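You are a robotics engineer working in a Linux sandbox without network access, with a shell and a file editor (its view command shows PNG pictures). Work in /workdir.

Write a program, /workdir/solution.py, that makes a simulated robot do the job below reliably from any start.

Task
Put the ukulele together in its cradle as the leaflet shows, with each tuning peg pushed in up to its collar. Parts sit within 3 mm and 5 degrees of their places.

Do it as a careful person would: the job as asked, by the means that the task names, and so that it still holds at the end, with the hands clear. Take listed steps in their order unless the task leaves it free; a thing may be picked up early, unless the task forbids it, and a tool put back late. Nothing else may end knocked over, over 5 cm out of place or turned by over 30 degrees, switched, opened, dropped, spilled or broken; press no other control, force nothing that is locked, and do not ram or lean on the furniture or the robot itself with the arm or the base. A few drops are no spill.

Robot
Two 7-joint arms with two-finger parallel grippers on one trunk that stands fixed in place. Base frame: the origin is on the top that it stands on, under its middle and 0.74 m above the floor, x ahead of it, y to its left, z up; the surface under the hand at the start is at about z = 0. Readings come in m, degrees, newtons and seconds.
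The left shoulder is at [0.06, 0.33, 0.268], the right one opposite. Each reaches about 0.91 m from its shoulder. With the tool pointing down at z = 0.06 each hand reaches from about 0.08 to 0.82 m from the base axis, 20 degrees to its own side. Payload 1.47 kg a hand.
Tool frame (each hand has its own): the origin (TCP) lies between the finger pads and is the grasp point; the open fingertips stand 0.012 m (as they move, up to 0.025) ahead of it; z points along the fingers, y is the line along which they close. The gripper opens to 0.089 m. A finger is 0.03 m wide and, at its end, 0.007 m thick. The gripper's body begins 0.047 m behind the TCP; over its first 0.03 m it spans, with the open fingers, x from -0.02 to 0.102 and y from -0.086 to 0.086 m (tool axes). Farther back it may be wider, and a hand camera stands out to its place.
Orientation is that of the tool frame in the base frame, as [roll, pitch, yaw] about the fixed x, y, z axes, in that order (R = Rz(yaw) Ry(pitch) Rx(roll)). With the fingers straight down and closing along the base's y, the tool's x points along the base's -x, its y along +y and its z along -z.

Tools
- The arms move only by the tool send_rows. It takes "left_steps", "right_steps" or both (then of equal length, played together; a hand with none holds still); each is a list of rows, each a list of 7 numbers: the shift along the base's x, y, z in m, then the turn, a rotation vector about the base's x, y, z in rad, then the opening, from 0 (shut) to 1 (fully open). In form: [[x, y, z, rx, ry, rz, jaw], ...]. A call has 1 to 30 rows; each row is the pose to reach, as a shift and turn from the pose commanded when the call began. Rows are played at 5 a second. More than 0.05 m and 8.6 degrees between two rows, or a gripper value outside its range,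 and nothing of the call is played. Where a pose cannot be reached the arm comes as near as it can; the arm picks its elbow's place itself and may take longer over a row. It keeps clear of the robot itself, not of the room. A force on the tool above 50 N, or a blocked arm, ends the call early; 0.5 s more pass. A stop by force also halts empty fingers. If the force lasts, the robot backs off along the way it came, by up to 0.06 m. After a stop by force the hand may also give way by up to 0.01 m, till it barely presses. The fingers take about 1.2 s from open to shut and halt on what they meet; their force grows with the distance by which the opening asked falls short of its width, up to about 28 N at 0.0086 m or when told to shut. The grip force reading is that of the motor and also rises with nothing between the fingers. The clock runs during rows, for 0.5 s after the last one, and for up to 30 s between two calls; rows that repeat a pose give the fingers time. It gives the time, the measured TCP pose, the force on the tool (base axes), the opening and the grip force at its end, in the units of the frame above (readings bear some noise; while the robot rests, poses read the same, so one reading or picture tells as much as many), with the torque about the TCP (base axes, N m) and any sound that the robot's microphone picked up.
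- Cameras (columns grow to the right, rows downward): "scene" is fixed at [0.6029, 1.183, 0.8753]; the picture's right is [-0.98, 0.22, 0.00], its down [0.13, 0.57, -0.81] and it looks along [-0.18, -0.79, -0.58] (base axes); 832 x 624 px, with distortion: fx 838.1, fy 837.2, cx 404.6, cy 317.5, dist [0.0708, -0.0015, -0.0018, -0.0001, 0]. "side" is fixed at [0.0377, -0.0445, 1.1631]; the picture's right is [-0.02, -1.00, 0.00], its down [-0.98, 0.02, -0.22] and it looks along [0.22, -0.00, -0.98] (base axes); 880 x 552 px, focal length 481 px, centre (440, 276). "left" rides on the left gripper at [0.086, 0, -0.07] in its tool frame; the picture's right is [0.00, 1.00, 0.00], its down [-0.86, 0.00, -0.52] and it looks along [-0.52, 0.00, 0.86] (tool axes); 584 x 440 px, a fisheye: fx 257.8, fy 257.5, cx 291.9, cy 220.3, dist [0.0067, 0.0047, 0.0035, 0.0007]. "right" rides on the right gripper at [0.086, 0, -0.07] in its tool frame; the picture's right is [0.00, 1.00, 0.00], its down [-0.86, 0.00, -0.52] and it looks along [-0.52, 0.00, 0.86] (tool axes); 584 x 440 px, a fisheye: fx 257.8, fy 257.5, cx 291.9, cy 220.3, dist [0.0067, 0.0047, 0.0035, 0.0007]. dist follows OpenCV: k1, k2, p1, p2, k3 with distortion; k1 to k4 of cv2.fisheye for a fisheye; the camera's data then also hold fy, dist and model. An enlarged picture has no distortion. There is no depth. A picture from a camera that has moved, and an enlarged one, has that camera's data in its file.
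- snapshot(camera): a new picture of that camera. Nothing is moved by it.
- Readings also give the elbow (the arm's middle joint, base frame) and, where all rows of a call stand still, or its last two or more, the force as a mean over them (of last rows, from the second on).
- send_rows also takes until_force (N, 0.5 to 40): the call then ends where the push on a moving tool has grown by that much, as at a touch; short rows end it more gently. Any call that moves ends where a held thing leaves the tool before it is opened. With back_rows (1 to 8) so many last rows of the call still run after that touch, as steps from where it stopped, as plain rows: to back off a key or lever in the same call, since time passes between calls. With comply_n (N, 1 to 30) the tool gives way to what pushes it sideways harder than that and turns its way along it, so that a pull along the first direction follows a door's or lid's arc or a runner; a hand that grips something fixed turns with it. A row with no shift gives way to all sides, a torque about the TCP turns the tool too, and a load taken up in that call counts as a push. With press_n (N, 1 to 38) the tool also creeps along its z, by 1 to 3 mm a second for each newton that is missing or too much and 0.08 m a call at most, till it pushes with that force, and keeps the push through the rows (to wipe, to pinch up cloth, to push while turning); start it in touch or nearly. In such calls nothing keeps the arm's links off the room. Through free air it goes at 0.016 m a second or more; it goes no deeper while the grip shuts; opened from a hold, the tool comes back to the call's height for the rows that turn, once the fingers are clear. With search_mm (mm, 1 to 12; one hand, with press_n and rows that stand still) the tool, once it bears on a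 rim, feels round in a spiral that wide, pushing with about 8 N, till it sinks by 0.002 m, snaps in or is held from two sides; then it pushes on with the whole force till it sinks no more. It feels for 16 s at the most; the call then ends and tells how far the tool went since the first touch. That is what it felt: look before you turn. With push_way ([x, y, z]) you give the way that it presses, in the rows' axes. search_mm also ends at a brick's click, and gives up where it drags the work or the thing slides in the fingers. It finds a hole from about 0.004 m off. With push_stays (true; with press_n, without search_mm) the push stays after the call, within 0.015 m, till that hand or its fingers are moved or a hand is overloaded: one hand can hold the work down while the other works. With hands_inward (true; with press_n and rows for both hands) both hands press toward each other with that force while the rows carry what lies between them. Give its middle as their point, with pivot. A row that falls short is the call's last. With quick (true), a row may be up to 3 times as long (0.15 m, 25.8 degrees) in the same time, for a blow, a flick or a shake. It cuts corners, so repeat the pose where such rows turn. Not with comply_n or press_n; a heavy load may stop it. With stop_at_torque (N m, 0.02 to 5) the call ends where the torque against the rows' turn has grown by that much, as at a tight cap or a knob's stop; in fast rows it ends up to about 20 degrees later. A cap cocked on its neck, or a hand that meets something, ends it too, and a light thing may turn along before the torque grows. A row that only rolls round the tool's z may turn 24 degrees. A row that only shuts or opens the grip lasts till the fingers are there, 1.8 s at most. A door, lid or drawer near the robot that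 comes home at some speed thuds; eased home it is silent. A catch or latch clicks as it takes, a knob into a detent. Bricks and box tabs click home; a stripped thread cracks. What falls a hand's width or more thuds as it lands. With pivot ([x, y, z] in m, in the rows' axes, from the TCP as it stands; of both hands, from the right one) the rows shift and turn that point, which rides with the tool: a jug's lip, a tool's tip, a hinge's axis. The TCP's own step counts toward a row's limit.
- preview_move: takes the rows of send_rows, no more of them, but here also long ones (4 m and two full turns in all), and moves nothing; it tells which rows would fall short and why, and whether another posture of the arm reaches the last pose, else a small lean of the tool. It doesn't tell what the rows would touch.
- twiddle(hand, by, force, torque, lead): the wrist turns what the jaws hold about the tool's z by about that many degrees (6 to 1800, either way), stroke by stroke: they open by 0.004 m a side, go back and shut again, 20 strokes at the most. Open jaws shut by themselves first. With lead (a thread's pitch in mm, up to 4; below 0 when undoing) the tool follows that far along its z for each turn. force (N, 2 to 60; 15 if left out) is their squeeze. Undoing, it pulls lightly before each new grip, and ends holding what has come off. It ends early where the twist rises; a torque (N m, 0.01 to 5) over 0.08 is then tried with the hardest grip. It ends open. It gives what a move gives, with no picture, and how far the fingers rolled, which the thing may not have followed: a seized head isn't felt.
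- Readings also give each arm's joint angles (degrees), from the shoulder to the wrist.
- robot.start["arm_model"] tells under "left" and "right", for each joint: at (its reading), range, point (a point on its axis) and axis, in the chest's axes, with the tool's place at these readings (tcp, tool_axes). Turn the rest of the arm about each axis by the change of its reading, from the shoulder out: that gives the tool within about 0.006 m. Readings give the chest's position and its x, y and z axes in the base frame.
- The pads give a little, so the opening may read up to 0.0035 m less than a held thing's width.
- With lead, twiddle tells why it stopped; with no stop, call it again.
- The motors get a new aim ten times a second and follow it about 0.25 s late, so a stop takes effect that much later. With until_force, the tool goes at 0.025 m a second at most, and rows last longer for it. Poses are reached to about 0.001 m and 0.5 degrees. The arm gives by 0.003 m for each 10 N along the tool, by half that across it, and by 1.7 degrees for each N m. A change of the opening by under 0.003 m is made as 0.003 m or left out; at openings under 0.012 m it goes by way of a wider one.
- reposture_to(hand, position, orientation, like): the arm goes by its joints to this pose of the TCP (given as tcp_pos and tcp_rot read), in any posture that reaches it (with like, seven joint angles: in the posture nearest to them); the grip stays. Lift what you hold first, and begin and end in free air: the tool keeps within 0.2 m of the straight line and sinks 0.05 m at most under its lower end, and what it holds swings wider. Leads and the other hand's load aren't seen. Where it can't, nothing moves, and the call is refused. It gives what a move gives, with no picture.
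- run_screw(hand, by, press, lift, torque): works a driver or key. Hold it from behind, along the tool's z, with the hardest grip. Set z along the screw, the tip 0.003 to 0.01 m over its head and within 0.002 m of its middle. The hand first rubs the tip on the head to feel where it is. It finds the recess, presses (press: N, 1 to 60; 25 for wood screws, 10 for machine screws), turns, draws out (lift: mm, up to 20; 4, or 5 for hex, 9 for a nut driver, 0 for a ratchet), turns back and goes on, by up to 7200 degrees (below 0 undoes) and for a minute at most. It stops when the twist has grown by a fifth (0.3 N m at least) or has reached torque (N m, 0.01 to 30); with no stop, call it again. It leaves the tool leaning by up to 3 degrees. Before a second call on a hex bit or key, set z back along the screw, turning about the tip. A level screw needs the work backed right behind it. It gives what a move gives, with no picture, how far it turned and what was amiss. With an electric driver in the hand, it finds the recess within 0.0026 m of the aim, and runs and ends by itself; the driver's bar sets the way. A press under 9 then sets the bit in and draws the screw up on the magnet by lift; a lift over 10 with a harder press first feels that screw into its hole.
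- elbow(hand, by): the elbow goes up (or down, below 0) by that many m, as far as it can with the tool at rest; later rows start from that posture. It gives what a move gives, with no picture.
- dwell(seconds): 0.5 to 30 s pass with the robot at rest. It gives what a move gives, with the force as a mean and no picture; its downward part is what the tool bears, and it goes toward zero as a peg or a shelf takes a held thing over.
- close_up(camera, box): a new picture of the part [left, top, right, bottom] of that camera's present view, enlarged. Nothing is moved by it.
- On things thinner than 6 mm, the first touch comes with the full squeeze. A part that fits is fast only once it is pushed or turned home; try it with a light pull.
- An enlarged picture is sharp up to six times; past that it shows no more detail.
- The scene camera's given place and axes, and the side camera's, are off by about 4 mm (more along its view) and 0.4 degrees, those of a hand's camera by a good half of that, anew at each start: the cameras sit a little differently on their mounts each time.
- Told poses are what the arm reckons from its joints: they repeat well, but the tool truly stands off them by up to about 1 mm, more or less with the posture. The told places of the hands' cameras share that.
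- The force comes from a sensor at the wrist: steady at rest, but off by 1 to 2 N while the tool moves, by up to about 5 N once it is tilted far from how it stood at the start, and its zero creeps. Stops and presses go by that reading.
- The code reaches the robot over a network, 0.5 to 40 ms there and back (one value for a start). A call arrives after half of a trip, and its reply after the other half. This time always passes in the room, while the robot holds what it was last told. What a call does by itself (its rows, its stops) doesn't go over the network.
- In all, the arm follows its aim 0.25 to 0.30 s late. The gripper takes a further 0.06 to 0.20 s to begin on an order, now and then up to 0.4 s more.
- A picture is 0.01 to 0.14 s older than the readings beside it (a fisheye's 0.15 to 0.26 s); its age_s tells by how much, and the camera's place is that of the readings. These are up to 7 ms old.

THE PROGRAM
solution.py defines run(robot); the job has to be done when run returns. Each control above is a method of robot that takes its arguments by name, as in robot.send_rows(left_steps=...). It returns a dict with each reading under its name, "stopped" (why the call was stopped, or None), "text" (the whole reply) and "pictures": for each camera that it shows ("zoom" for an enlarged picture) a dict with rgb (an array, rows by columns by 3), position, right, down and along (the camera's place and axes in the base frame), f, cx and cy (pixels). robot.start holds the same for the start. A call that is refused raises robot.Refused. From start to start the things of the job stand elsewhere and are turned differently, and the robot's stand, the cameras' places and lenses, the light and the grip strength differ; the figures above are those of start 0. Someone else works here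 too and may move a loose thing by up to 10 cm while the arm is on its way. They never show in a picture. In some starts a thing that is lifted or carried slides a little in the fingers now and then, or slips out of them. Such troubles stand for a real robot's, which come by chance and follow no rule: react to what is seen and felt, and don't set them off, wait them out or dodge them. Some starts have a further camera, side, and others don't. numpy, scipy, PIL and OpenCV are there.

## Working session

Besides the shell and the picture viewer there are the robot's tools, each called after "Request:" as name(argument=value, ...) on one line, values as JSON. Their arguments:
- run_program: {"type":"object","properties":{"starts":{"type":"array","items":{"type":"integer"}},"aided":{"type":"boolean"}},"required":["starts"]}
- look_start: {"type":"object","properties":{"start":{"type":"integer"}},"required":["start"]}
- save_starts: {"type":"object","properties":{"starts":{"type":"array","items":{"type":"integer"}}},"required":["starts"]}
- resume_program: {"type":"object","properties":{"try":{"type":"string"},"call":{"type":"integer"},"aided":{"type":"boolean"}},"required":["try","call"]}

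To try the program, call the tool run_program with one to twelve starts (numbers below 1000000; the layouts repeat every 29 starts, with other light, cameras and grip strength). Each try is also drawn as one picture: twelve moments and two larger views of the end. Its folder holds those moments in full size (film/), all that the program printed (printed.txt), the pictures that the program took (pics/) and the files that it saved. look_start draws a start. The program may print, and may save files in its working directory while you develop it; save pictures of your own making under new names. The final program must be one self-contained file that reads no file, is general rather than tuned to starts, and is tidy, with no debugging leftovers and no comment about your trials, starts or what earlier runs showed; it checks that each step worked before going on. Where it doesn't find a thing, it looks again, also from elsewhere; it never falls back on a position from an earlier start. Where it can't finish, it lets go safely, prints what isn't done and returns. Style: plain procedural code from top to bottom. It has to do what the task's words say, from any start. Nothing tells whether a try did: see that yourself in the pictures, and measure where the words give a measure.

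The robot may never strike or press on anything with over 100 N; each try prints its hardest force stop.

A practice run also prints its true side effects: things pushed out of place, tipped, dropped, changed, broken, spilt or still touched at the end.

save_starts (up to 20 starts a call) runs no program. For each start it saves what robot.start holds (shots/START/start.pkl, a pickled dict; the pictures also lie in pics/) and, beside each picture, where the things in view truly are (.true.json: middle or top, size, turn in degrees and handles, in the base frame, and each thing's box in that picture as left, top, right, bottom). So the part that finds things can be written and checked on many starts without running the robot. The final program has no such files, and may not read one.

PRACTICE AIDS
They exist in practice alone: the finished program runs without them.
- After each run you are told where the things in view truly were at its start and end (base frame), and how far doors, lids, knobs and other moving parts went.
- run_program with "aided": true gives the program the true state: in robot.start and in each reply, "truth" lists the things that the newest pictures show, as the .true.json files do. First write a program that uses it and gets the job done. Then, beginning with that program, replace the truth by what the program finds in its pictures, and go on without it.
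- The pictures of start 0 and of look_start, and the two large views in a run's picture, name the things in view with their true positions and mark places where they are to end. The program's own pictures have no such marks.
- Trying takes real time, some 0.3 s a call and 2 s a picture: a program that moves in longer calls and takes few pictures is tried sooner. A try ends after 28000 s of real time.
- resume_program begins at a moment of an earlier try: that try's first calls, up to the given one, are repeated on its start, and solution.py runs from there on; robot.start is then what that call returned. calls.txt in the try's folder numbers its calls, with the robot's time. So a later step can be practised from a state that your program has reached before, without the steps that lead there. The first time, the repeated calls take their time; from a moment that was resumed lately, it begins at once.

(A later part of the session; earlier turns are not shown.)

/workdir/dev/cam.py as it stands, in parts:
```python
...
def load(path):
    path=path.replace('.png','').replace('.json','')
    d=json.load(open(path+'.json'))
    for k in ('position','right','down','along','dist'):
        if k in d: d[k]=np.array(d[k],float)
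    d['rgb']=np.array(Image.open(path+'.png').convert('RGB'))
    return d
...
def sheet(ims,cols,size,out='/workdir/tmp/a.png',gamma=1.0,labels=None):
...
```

```bash
cd /workdir && cat dev/cam.py dev/tab.py dev/logger.py dev/e4.py
```

```text
import numpy as np, json, cv2, glob
from PIL import Image
def load(path):
    path=path.replace('.png','').replace('.json','')
    d=json.load(open(path+'.json'))
    for k in ('position','right','down','along','dist'):
        if k in d: d[k]=np.array(d[k],float)
    d['rgb']=np.array(Image.open(path+'.png').convert('RGB'))
    return d
def project(c,P):
    P=np.asarray(P,float)-c['position']
    x,y,z=P@c['right'],P@c['down'],P@c['along']
    m=c.get('model')
    fy=c.get('fy',c['f'])
    if m=='fisheye':
        r=np.hypot(x,y)+1e-12; th=np.arctan2(r,z); k=c['dist']
        td=th*(1+k[0]*th**2+k[1]*th**4+k[2]*th**6+k[3]*th**8)
        u,v=td*x/r,td*y/r
    else:
        z=np.maximum(z,1e-6)
        u,v=x/z,y/z
        if m=='radial':
            k=c['dist'];r2=u*u+v*v;g=1+k[0]*r2+k[1]*r2**2+k[4]*r2**3
            u,v=u*g+2*k[2]*u*v+k[3]*(r2+2*u*u),v*g+k[2]*(r2+2*v*v)+2*k[3]*u*v
    return np.stack([c['f']*u+c['cx'],fy*v+c['cy']],-1)
def ortho(cs,o,ex,ey,w,h,res):
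    o,ex,ey=map(lambda a:np.array(a,float),(o,ex,ey))
    W,H=int(w/res),int(h/res)
    U,V=np.meshgrid((np.arange(W)-W/2+.5)*res,(np.arange(H)-H/2+.5)*res)
    P=o+U[...,None]*ex+V[...,None]*ey
    acc=np.zeros((H,W,3));ws=np.zeros((H,W))+1e-9
    for c in cs:
        uv=project(c,P).astype(np.float32)
        im=cv2.remap(c['rgb'],uv[...,0],uv[...,1],cv2.INTER_CUBIC)
        hh,ww=c['rgb'].shape[:2]
        wt=np.clip(np.minimum(np.minimum(uv[...,0],ww-1-uv[...,0]),np.minimum(uv[...,1],hh-1-uv[...,1])),0,None)**2
        acc+=im*wt[...,None];ws+=wt
    return (acc/ws[...,None]).astype(np.uint8)
import pickle
def getlog(n,s=""):
    d=glob.glob("/workdir/runs/%03d_start%s"%(n,"*" if s=="" else s))[0]
    f=glob.glob(d+'/**/log.pkl',recursive=True)[0]
    return pickle.load(open(f,'rb'))
def sheet(ims,cols,size,out='/workdir/tmp/a.png',gamma=1.0,labels=None):
    L=[]
    for i,im in enumerate(ims):
        sz=(size,size) if np.isscalar(size) else size
        im=cv2.resize(np.ascontiguousarray(im),sz,interpolation=cv2.INTER_AREA if im.shape[1]>sz[0] else cv2.INTER_CUBIC)
        if gamma!=1: im=(255*(im/255.)**gamma).astype(np.uint8)
        if labels is not None: cv2.putText(im,str(labels[i]),(4,16),0,0.5,(255,255,0),1)
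        L.append(im)
    while len(L)%cols: L.append(L[0]*0)
    Image.fromarray(np.vstack([np.hstack(L[i:i+cols]) for i in range(0,len(L),cols)])).save(out)
def grid(c,o,ex,ey,w,h,res,step=10,gamma=0.65):
    im=ortho(c if isinstance(c,list) else [c],o,ex,-np.array(ey,float),w,h,res);im=(255*(im/255.)**gamma).astype(np.uint8)
    H,W=im.shape[:2];ov=im.copy()
    for k in range(-400,401,step):
        u=int(round(W/2+k*1e-3/res-.5));v=int(round(H/2-k*1e-3/res-.5))
        cv2.line(ov,(u,0),(u,H),(0,255,255),1);cv2.line(ov,(0,v),(W,v),(0,255,255),1)
    im=cv2.addWeighted(im,.8,ov,.2,0)
    for k in range(-400,401,step):
        u=int(round(W/2+k*1e-3/res-.5));v=int(round(H/2-k*1e-3/res-.5))
        cv2.putText(im,str(k),(u+1,10),0,0.35,(255,255,0),1);cv2.putText(im,str(k),(0,v-1),0,0.35,(255,255,0),1)
    return im
def stack(ims,out='/workdir/tmp/a.png'):
    rows=[]
    for r in ims:
        r=r if isinstance(r,list) else [r];H=max(i.shape[0] for i in r)
        rows.append(np.hstack([np.pad(i,((0,H-i.shape[0]),(0,3),(0,0))) for i in r]))
    W=max(i.shape[1] for i in rows)
    Image.fromarray(np.vstack([np.pad(i,((0,3),(0,W-i.shape[1]),(0,0))) for i in rows])).save(out)
def ax(y):
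    a=np.radians(y);return [np.cos(a),np.sin(a),0],[-np.sin(a),np.cos(a),0]
import json,glob,pickle
def truth(s):
    out={}
    for c in ['scene','side','left','right']:
        try: t=json.load(open(f'/workdir/shots/{s}/pics/000_{c}.true.json'))
        except Exception as e: continue
        for th in t['things']:
            out[(th['name'],tuple(th['centre']))]=th
    return list(out.values())
if __name__=='__main__':
    names={}
    for s in range(29):
        for th in truth(s):
            names.setdefault(th['name'],[]).append((s,th))
    for n,l in names.items():
        print(n, set(tuple(t['size']) for s,t in l), set(tuple(t['foot_top_z']) for s,t in l), set(k for s,t in l for k in t))
        print('  ',' | '.join(f"{s}:{t['centre'][0]:.3f},{t['centre'][1]:.3f},{t['yaw']:.0f}"+(f",t{t['tilt']},z{t['centre'][2]}" if t['tilt'] not in (0,90) else '') for s,t in l))


# development wrapper
import pickle as _pk, time as _time, traceback as _tb
_LOG = []
_TXT = []


def dbg(*a):
    _TXT.append('[%d] ' % (len(_LOG) - 1) + ' '.join(str(np.round(x, 2).tolist()) if isinstance(x, (np.ndarray, float, np.floating)) else str(x) for x in a))


def pstr(T):
    return str((T[:3, 3] / MM).round(2).tolist()) + str(Rotation.from_matrix(T[:3, :3]).as_euler('xyz', degrees=True).round(2).tolist())


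class _Proxy:
    def __init__(self, robot):
        self._r = robot; self.start = robot.start; self.Refused = robot.Refused
        _LOG.append(('start', {}, {k: v for k, v in robot.start.items() if k != 'pictures'}))

    def __getattr__(self, name):
        def call(**kw):
            try:
                r = getattr(self._r, name)(**kw)
            except self._r.Refused as e:
                _LOG.append((name, kw, {'refused': str(e)})); dbg('REFUSED', name, e); raise
            _LOG.append((name, kw, {k: v for k, v in r.items() if k != 'pictures'}))
            if r.get('stopped'): dbg('STOP', r['stopped'][:150])
            for k in r:
                if 'sound' in k or 'heard' in k or 'microphone' in k: dbg('SOUND', k, r[k])
            return r
        return call


_run = run


def run(robot):
    t0 = _time.time(); c0 = _time.process_time()
    try:
        _run(_Proxy(robot))
    except Exception:
        dbg(_tb.format_exc()); raise
    finally:
        dbg('real', _time.time() - t0, 'cpu', _time.process_time() - c0)
        _pk.dump(_LOG, open('log.pkl', 'wb')); open('dbg.txt', 'w').write('\n'.join(_TXT) + '\n')
from types import SimpleNamespace
def run(robot):
    st=robot.start;arms={}
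    for h in HANDS:
        m=st['arm_model'][h];s=np.sign(m['axis'][0][2])
        arms[h]=SimpleNamespace(signs=np.array([s,1,s,1,s,1,s]),shoulder=np.array(m['point'][0])+st['chest position'],limits=np.array(m['range']))
    def go(h,T):
        J=postures(arms[h],T);q=J[np.argmin(np.abs(J[:,2])+np.abs(J[:,4]))]
        r=robot.reposture_to(hand=h,position=T[:3,3].tolist(),orientation=Rotation.from_matrix(T[:3,:3]).as_euler('xyz',degrees=True).tolist(),like=q.tolist())
        return robot.dwell(seconds=0.8)
    def P(x,y,z,yaw,pitch=0): return shift(x,y,z)@turn('z',yaw)@turn('y',pitch)@POINTING_DOWN
    S=[('left',.42,.1,180),('left',.24,.08,150),('left',.3,.14,60),('left',.42,.42,180),('right',.45,-.12,180),('right',.24,-.1,210),('right',.52,-.34,180),('right',.3,-.42,160)]
    def aim(T,p):
        d=apply(inv(T),p)-[0.086,0,-0.07];x,y,z=d[1],d@[-0.856,0,-0.517],d@[-0.517,0,0.856]
        r=np.hypot(x,y);th=np.arctan2(r,z);return 292+258*th*x/r,220+258*th*y/r,norm(d)
    tr=st['truth'];tr=tr['things'] if isinstance(tr,dict) else tr
    jobs={i:[] for i in range(8)}
    for t in tr:
        if t['name']=='leaflet': continue
        c=[]
        for i,(h,x,y,yaw) in enumerate(S):
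            u,v,d=aim(P(x,y,.42,yaw),t['centre']);half=max(24,258*(max(t['size'])/2+.02)/d)
            if half<v<275 and 100<u<480: c.append((d,i,[u-half,v-half,u+half,v+half]))
        for d,i,b in sorted(c)[:2]: jobs[i].append((t,b))
    for i,(h,x,y,yaw) in enumerate(S):
        go(h,P(x,y,0.42,yaw))
        robot.close_up(camera=h,box=[157,5,427,275]);_LOG[-1][1]['tag']='wide'
        for t,b in jobs[i]:
            robot.close_up(camera=h,box=[float(k) for k in b]);_LOG[-1][1]['tag']=t
    for h,yaws in (('left',(0,120,240)),('right',(90,190,290))):
        for yaw in yaws:
            b=[t for t in tr if t['name']=='ukulele body'][0]
            T=P(b['centre'][0],b['centre'][1],0.26,yaw)
            if not len(postures(arms[h],T)): T=shift(-.03,-.06,-.02)@T
            go(h,T);u,v,d=aim(T,np.array(b['centre'])+[0,0,.026]);v=max(v,125)
            robot.close_up(camera=h,box=[u-125,v-125,u+125,v+125]);_LOG[-1][1]['tag']='calib'
        if h=='left': go(h,P(.3,.48,.42,200))
```

View /workdir/start0/pics/000_scene.png

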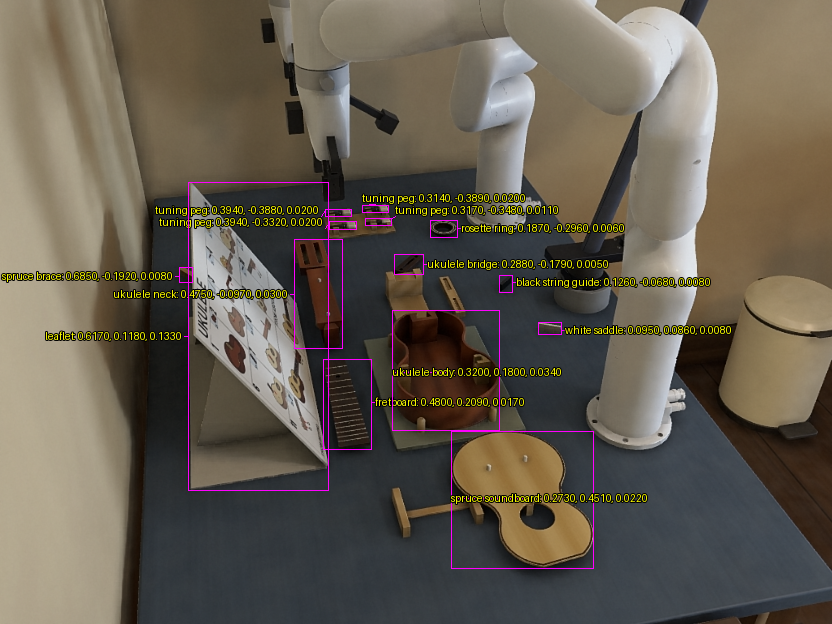

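```bash
cd /workdir && cat > dev/d7.py <<'E'
import sys;sys.path.insert(0,'/workdir/dev')
from cam import *
def rundir(n,s): return '/workdir/runs/%03d_start%d'%(n,s)
def pics(n,s):
    d=rundir(n,s);L=pickle.load(open(d+'/log.pkl','rb'));out=[]
    for i,(name,kw,r) in enumerate(L):
        if name=='close_up' and 'refused' not in r:
            c=load(d+'/pics/%03d_zoom'%i);c.update(hand=kw['camera'],tag=kw.get('tag'),i=i,box=kw['box'])
            c['read']=[x[2] for x in L[:i+1] if 'left_tcp_pos' in x[2]][-1];out.append(c)
    return L,out
E
python3 -c "
import sys;sys.path.insert(0,'dev')
from d7 import *
L,P=pics(7,41)
print([k for k in L[0][2]]);print([k for k in L[3][2]]);print(L[3][2]['text'])
W=[c for c in P if c['tag']=='wide']
sheet([c['rgb'] for c in W],4,480,gamma=.8,labels=[c['i'] for c in W])
print(L[0][2]['truth'])
"; nproc; free -g
```

```text
2
               total        used        free      shared  buff/cache   available
Mem:               3           0           3           0           0           3
Swap:              0           0           0Traceback (most recent call last):
  File "<string>", line 4, in <module>
    L,P=pics(7,41)
        ~~~~^^^^^^
  File "/workdir/dev/d7.py", line 8, in pics
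    c=load(d+'/pics/%03d_zoom'%i);c.update(hand=kw['camera'],tag=kw.get('tag'),i=i,box=kw['box'])
  File "/workdir/dev/cam.py", line 5, in load
    d=json.load(open(path+'.json'))
                ~~~~^^^^^^^^^^^^^^
FileNotFoundError: [Errno 2] No such file or directory: '/workdir/runs/007_start41/pics/003_zoom.json'
```

View /workdir/tmp/a.png

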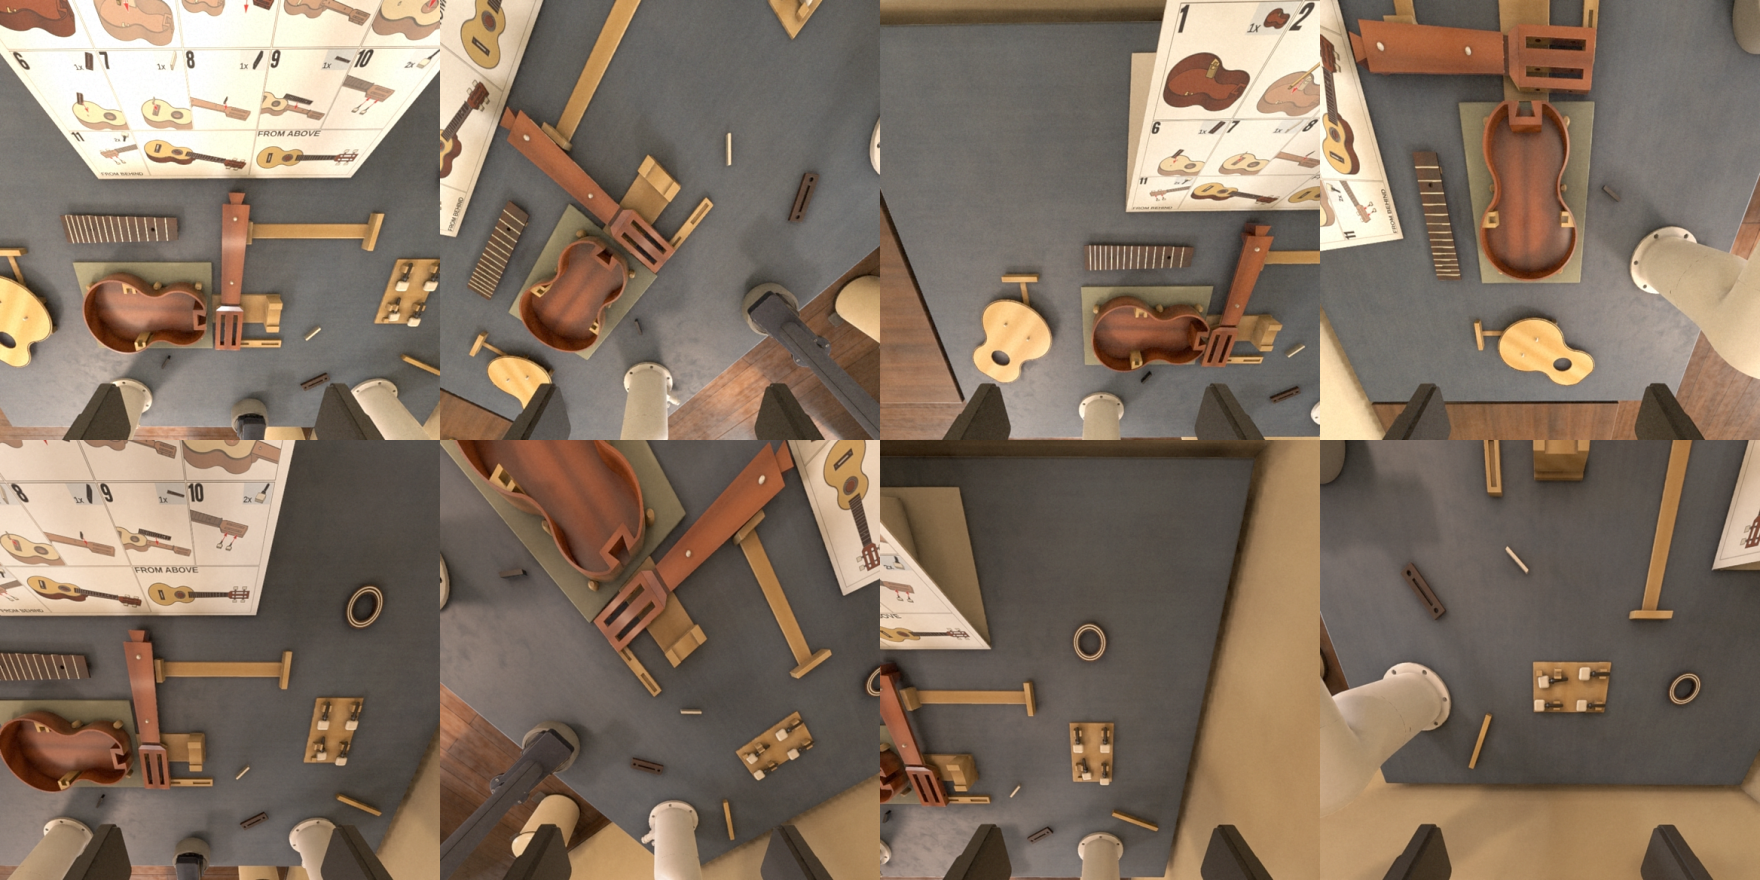

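```bash
cd /workdir && ls runs/007_start41 runs/007_start41/pics | head -100; head -20 runs/007_start41/calls.txt; du -sh runs; df -h /workdir | tail -1
```

```text
runs/007_start41:
calls.txt
dbg.txt
film
film.png
log.pkl
pics
printed.txt
solution.py

runs/007_start41/pics:
000_left.json
000_left.png
000_right.json
000_right.png
000_scene.json
000_scene.png
000_side.json
000_side.png
004_zoom.json
004_zoom.png
005_zoom.json
005_zoom.png
006_zoom.json
006_zoom.png
007_zoom.json
007_zoom.png
010_zoom.json
010_zoom.png
011_zoom.json
011_zoom.png
012_zoom.json
012_zoom.png
016_zoom.json
016_zoom.png
017_zoom.json
017_zoom.png
018_zoom.json
018_zoom.png
019_zoom.json
019_zoom.png
023_zoom.json
023_zoom.png
024_zoom.json
024_zoom.png
025_zoom.json
025_zoom.png
028_zoom.json
028_zoom.png
029_zoom.json
029_zoom.png
030_zoom.json
030_zoom.png
031_zoom.json
031_zoom.png
033_zoom.json
033_zoom.png
034_zoom.json
034_zoom.png
037_zoom.json
037_zoom.png
038_zoom.json
038_zoom.png
039_zoom.json
039_zoom.png
043_zoom.json
043_zoom.png
044_zoom.json
044_zoom.png
045_zoom.json
045_zoom.png
046_zoom.json
046_zoom.png
047_zoom.json
047_zoom.png
048_zoom.json
048_zoom.png
052_zoom.json
052_zoom.png
053_zoom.json
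053_zoom.png
054_zoom.json
054_zoom.png
055_zoom.json
055_zoom.png
056_zoom.json
056_zoom.png
059_zoom.json
059_zoom.png
063_zoom.json
063_zoom.png
067_zoom.json
067_zoom.png
074_zoom.json
074_zoom.png
077_zoom.json
077_zoom.png
081_zoom.json
081_zoom.png
1 4.1 s reposture_to
2 5.5 s dwell
3 5.5 s close_up
4 5.5 s close_up
5 5.6 s close_up
6 5.6 s close_up
7 6.9 s reposture_to
8 8.2 s dwell
9 8.3 s close_up
10 8.3 s close_up
11 8.4 s close_up
12 11.2 s reposture_to
13 12.5 s dwell
14 12.5 s close_up
15 12.6 s close_up
16 12.6 s close_up
17 12.7 s close_up
18 14.8 s reposture_to
19 16.2 s dwell
20 16.2 s close_up
593M	runs
/dev/vda        252G  2.2G   80G   3% /
```

```bash
cd /workdir && cat > dev/d7.py <<'E'
import sys;sys.path.insert(0,'/workdir/dev')
from cam import *
def rundir(n,s): return '/workdir/runs/%03d_start%d'%(n,s)
def pics(n,s):
    d=rundir(n,s);L=pickle.load(open(d+'/log.pkl','rb'));out=[]
    F=sorted(glob.glob(d+'/pics/*_zoom.png'),key=lambda f:int(f.split('/')[-1].split('_')[0]))
    I=[i for i,(name,kw,r) in enumerate(L) if name=='close_up' and 'refused' not in r]
    assert len(F)==len(I),(len(F),len(I))
    for i,f in zip(I,F):
        kw=L[i][1];c=load(f);c.update(hand=kw['camera'],tag=kw.get('tag'),i=i,box=kw['box'])
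        c['read']=[x[2] for x in L[:i+1] if 'left_tcp_pos' in x[2]][-1];out.append(c)
    return L,out
E
python3 -c "
import sys;sys.path.insert(0,'dev')
from d7 import *
L,P=pics(7,41)
print([k for k in L[0][2]]);print([k for k in L[3][2]]);print(L[3][2]['text']);print(L[2][2]['text'])
W=[c for c in P if c['tag']=='wide']
sheet([c['rgb'] for c in W],4,480,gamma=.8,labels=[c['i'] for c in W])
print(L[0][2]['truth'])
"
```

```text
['stopped', 'text', 'clock', 'left_tcp_pos', 'left_tcp_rot', 'left_wrist_force', 'left_moment', 'left_opening', 'left_grasp_force', 'left_joint angles', 'left_elbow', 'right_tcp_pos', 'right_tcp_rot', 'right_wrist_force', 'right_moment', 'right_opening', 'right_grasp_force', 'right_joint angles', 'right_elbow', 'chest position', 'chest axes', 'truth', 'arm_model']
['stopped', 'text', '1.45 times; it has an f, cx and cy of its own', 'truth']
1.45 times; it has an f, cx and cy of its own
clock: 5.5
left_tcp_pos: [0.4195, 0.1, 0.4199]
left_tcp_rot: [179.8, -0.2, 0.0]
left_wrist_force: [-0.1, 0.1, 0.2]
left_mean force: [-0.07, 0.14, 0.14]
left_moment: [-0.02, -0.01, -0.01]
left_opening: 0.0888
left_grasp_force: 0.0
left_joint angles: [24.1, -7.6, 7.6, 93.6, 1.1, 93.8, 31.7]
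left_elbow: [0.0689, 0.318, 0.565]
right_tcp_pos: [0.4853, -0.4081, 0.2755]
right_tcp_rot: [180.0, 0.0, -180.0]
right_wrist_force: [0.0, -0.1, -0.1]
right_mean force: [-0.02, -0.07, -0.06]
right_moment: [0.02, -0.01, 0.0]
right_opening: 0.0888
right_grasp_force: 0.0
right_joint angles: [-58.1, -12.3, 43.9, 118.3, 9.0, 70.9, 162.2]
right_elbow: [0.077, -0.2889, 0.5621]
chest position: [-0.0001, -0.0002, 0.2679]
chest axes: [[1.0, 0.0, 0.0], [0.0, 1.0, 0.0], [0.0, 0.0, 1.0]]
[{'name': 'spruce brace', 'centre': [0.368, -0.16, 0.008], 'size': [0.01, 0.128, 0.016], 'yaw': 144.0, 'tilt': 0, 'foot_top_z': [0.0, 0.016]}, {'name': 'ukulele neck', 'centre': [0.475, -0.097, 0.03], 'size': [0.306, 0.056, 0.049], 'yaw': -90.0, 'tilt': 0, 'foot_top_z': [0.006, 0.055]}, {'name': 'spruce soundboard', 'centre': [0.274, 0.488, 0.021], 'size': [0.24, 0.162, 0.019], 'yaw': 70.0, 'tilt': 6, 'foot_top_z': [-0.003, 0.045]}, {'name': 'rosette ring', 'centre': [0.629, -0.32, 0.006], 'size': [0.058, 0.058, 0.012], 'yaw': -101.0, 'tilt': 0, 'foot_top_z': [0.0, 0.012]}, {'name': 'ukulele bridge', 'centre': [0.524, 0.148, 0.005], 'size': [0.024, 0.072, 0.009], 'yaw': -1.0, 'tilt': 0, 'foot_top_z': [0.0, 0.009]}, {'name': 'fretboard', 'centre': [0.478, 0.208, 0.017], 'size': [0.202, 0.045, 0.006], 'yaw': -90.0, 'tilt': 0, 'foot_top_z': [0.014, 0.02]}, {'name': 'white saddle', 'centre': [0.198, -0.002, 0.008], 'size': [0.004, 0.039, 0.016], 'yaw': 114.0, 'tilt': 0, 'foot_top_z': [0.0, 0.016]}, {'name': 'black string guide', 'centre': [0.535, -0.228, 0.008], 'size': [0.006, 0.036, 0.016], 'yaw': -15.0, 'tilt': 0, 'foot_top_z': [0.0, 0.016]}, {'name': 'tuning peg', 'centre': [0.314, -0.332, 0.02], 'size': [0.021, 0.012, 0.054], 'yaw': -90.0, 'tilt': 90, 'foot_top_z': [0.014, 0.026]}, {'name': 'tuning peg',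 'centre': [0.394, -0.332, 0.02], 'size': [0.021, 0.012, 0.054], 'yaw': -90.0, 'tilt': 90, 'foot_top_z': [0.014, 0.026]}, {'name': 'tuning peg', 'centre': [0.314, -0.388, 0.02], 'size': [0.021, 0.012, 0.054], 'yaw': -90.0, 'tilt': 90, 'foot_top_z': [0.014, 0.026]}, {'name': 'tuning peg', 'centre': [0.394, -0.388, 0.02], 'size': [0.021, 0.012, 0.054], 'yaw': -90.0, 'tilt': 90, 'foot_top_z': [0.014, 0.026]}, {'name': 'ukulele body', 'centre': [0.32, 0.18, 0.034], 'size': [0.24, 0.162, 0.052], 'yaw': -90.0, 'tilt': 0, 'foot_top_z': [0.008, 0.06]}, {'name': 'leaflet', 'centre': [0.653, 0.033, 0.133], 'size': [0.42, 0.193, 0.265], 'yaw': -89.0, 'tilt': 0, 'foot_top_z': [0.0, 0.265]}]
```

View /workdir/tmp/a.png

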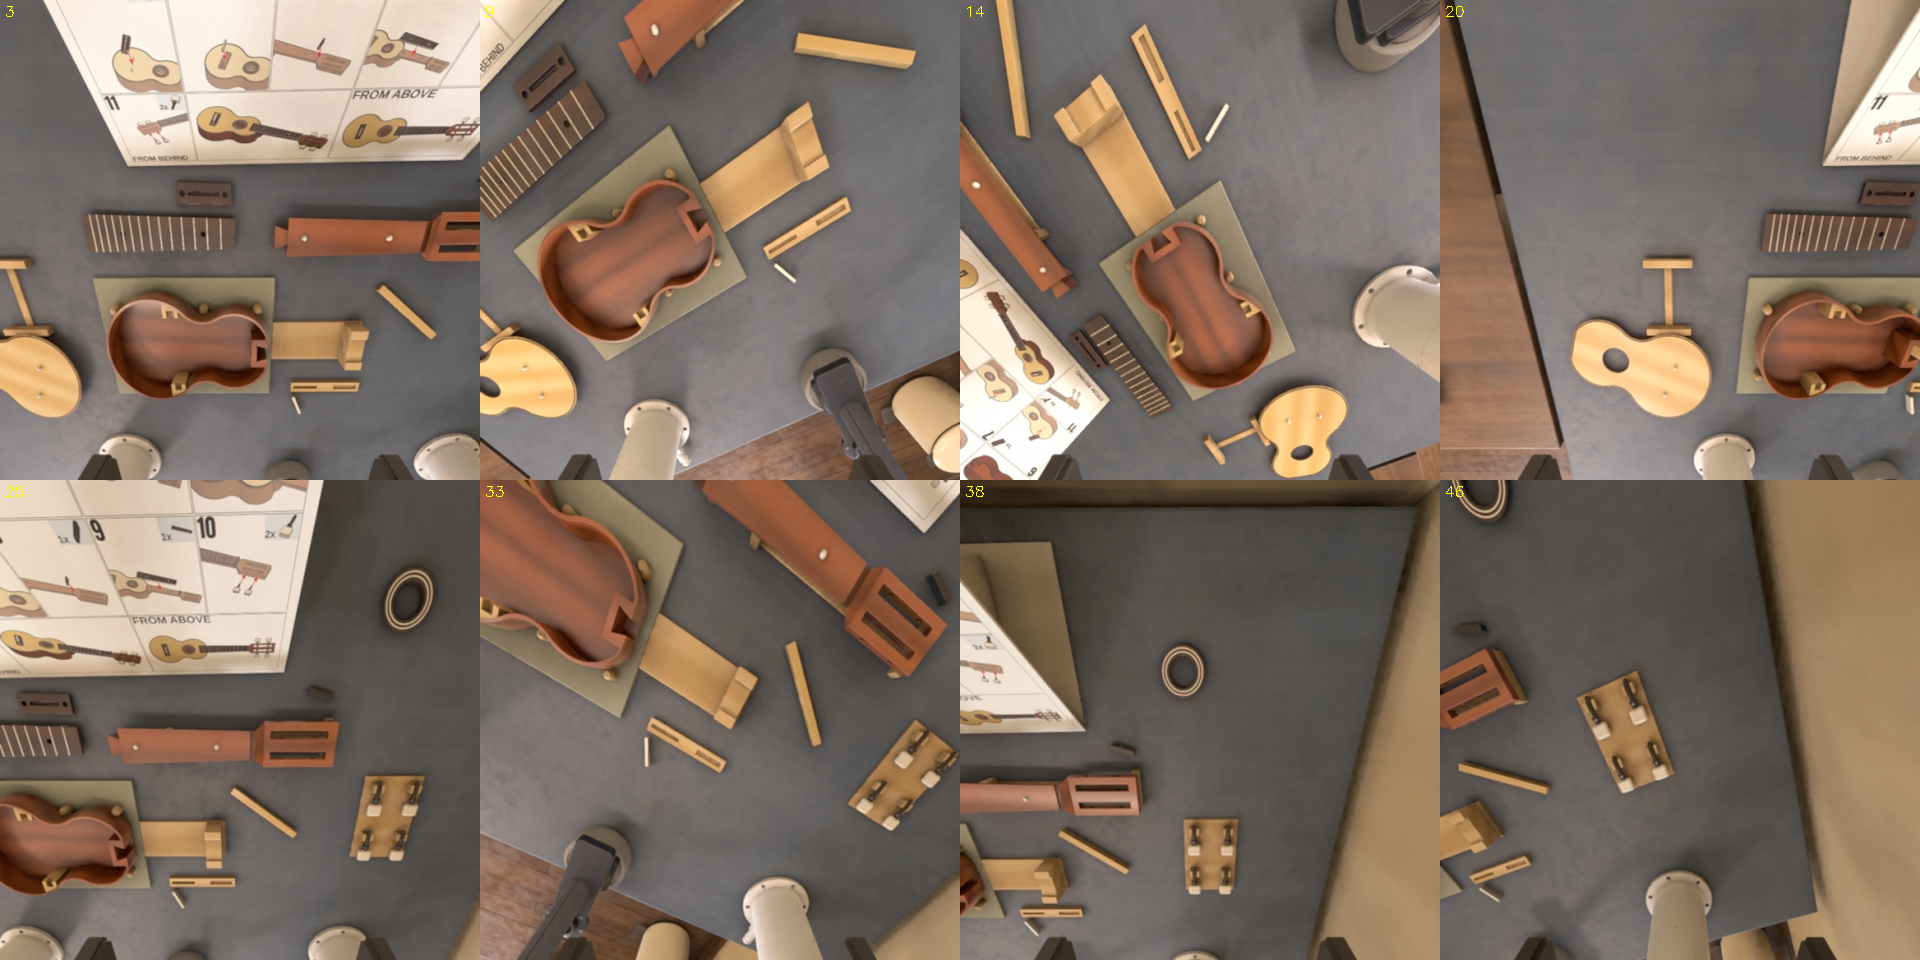

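```bash
cd /workdir/dev && python3 -c "
from m1 import *
cals,bp,dp,np_,fp,pp,gp,rp=pickle.load(open('fit2.pkl','rb'))
for n,p in zip('body board neck fret peg bridge ring'.split(),(bp,dp,np_,fp,pp,gp,rp)): print(n,{k:round(float(v),2) for k,v in p.items() if k[0]!='k'})
k=K+N*np.array([bp[f'k{i}'] for i in range(len(K))])[:,None];print(k.round(1).tolist())
from d7 import *
L,P=pics(7,41)
Z=[c for c in P if c['tag']!='wide']
sheet([c['rgb'] for c in Z],7,280,gamma=.7,labels=[c['i'] for c in Z])
"
```

```text
body {'front': 120.0, 'wall': 3.54, 'm0': 8.03, 'm1': 13.42, 'mx': 104.09, 'bx': 96.13, 'by': 22.01, 'pz': -3.01, 'o0': -30.69, 'o1': -8.67, 'p0': -25.06, 'p1': -14.33, 'py0': 53.78, 'py1': 64.28, 'mat0': -139.45, 'mat1': 131.94, 'maty': 99.82, 'matz': -53.14}
board {'front': 120.0, 'i0': 0.83, 'i1': 2.87, 'hr': 22.99, 'hx': 45.16, 'px': -51.65, 'py': 27.98, 'pr': 3.11, 'pr1': 1.68, 'ph0': 6.52, 'ph': 8.4}
neck {'t0': 7.76, 't1': 13.1, 'tx': -16.05, 'tz': -3.42, 'tb': -39.35, 'w0': 22.0, 'w1': 18.03, 'w2': 17.81, 'sz': -9.41, 'nx': 172.28, 'nx2': 179.14, 'h0': 191.4, 'h1': 288.93, 'hw': 28.08, 'hz': -6.31, 'hb': -24.48, 'rz': -0.02, 'rb': -16.2, 's0': 200.01, 's1': 277.03, 'sy0': 8.08, 'sy1': 17.88, 'g0': 216.41, 'g1': 261.23, 'gr': 3.92, 'gz': -14.45, 'p0': 20.64, 'p1': 128.35, 'pr': 3.05, 'pr1': 1.69, 'ph0': 3.89, 'ph': 5.82}
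fret {'x0': -101.27, 'w0': 22.76, 'w1': 17.94, 'th': -5.32, 'f0': 101.06, 'L': 345.26, 'fw': 0.84, 'fz': 0.64, 'hr': 3.53, 'h0': -50.67, 'h1': 57.64}
peg {'br': 4.06, 'b0': -28.05, 'b1': -8.98, 'bw': 10.56, 'bh': 4.55, 'nr': 3.96, 'c0': -5.0, 'c1': -3.06, 'cr': 5.71, 'sr': 3.48, 's1': 24.53, 's2': 26.54, 'tr': 1.67}
bridge {'l': 35.78, 'w': 11.61, 'h': -8.59, 'sl': 19.97, 'sw': 2.29, 'hr': 3.45, 'hx': 27.98}
ring {'R': 28.05, 'fl': -5.43, 'sr': 21.75, 'b': -10.71, 'r0': 17.93, 'r1': 20.74, 'r2': 22.18, 'r3': 24.69, 'r4': 26.13}
[[-119.5, 0.0], [-116.3, 23.9], [-105.6, 47.8], [-89.4, 65.8], [-69.8, 76.9], [-48.0, 80.9], [-25.7, 76.9], [-9.2, 68.2], [1.1, 59.4], [12.4, 51.5], [25.0, 48.9], [38.0, 50.9], [52.1, 57.6], [69.0, 60.8], [86.1, 58.3], [102.7, 49.4], [114.2, 37.5], [120.0, 27.1]]
```

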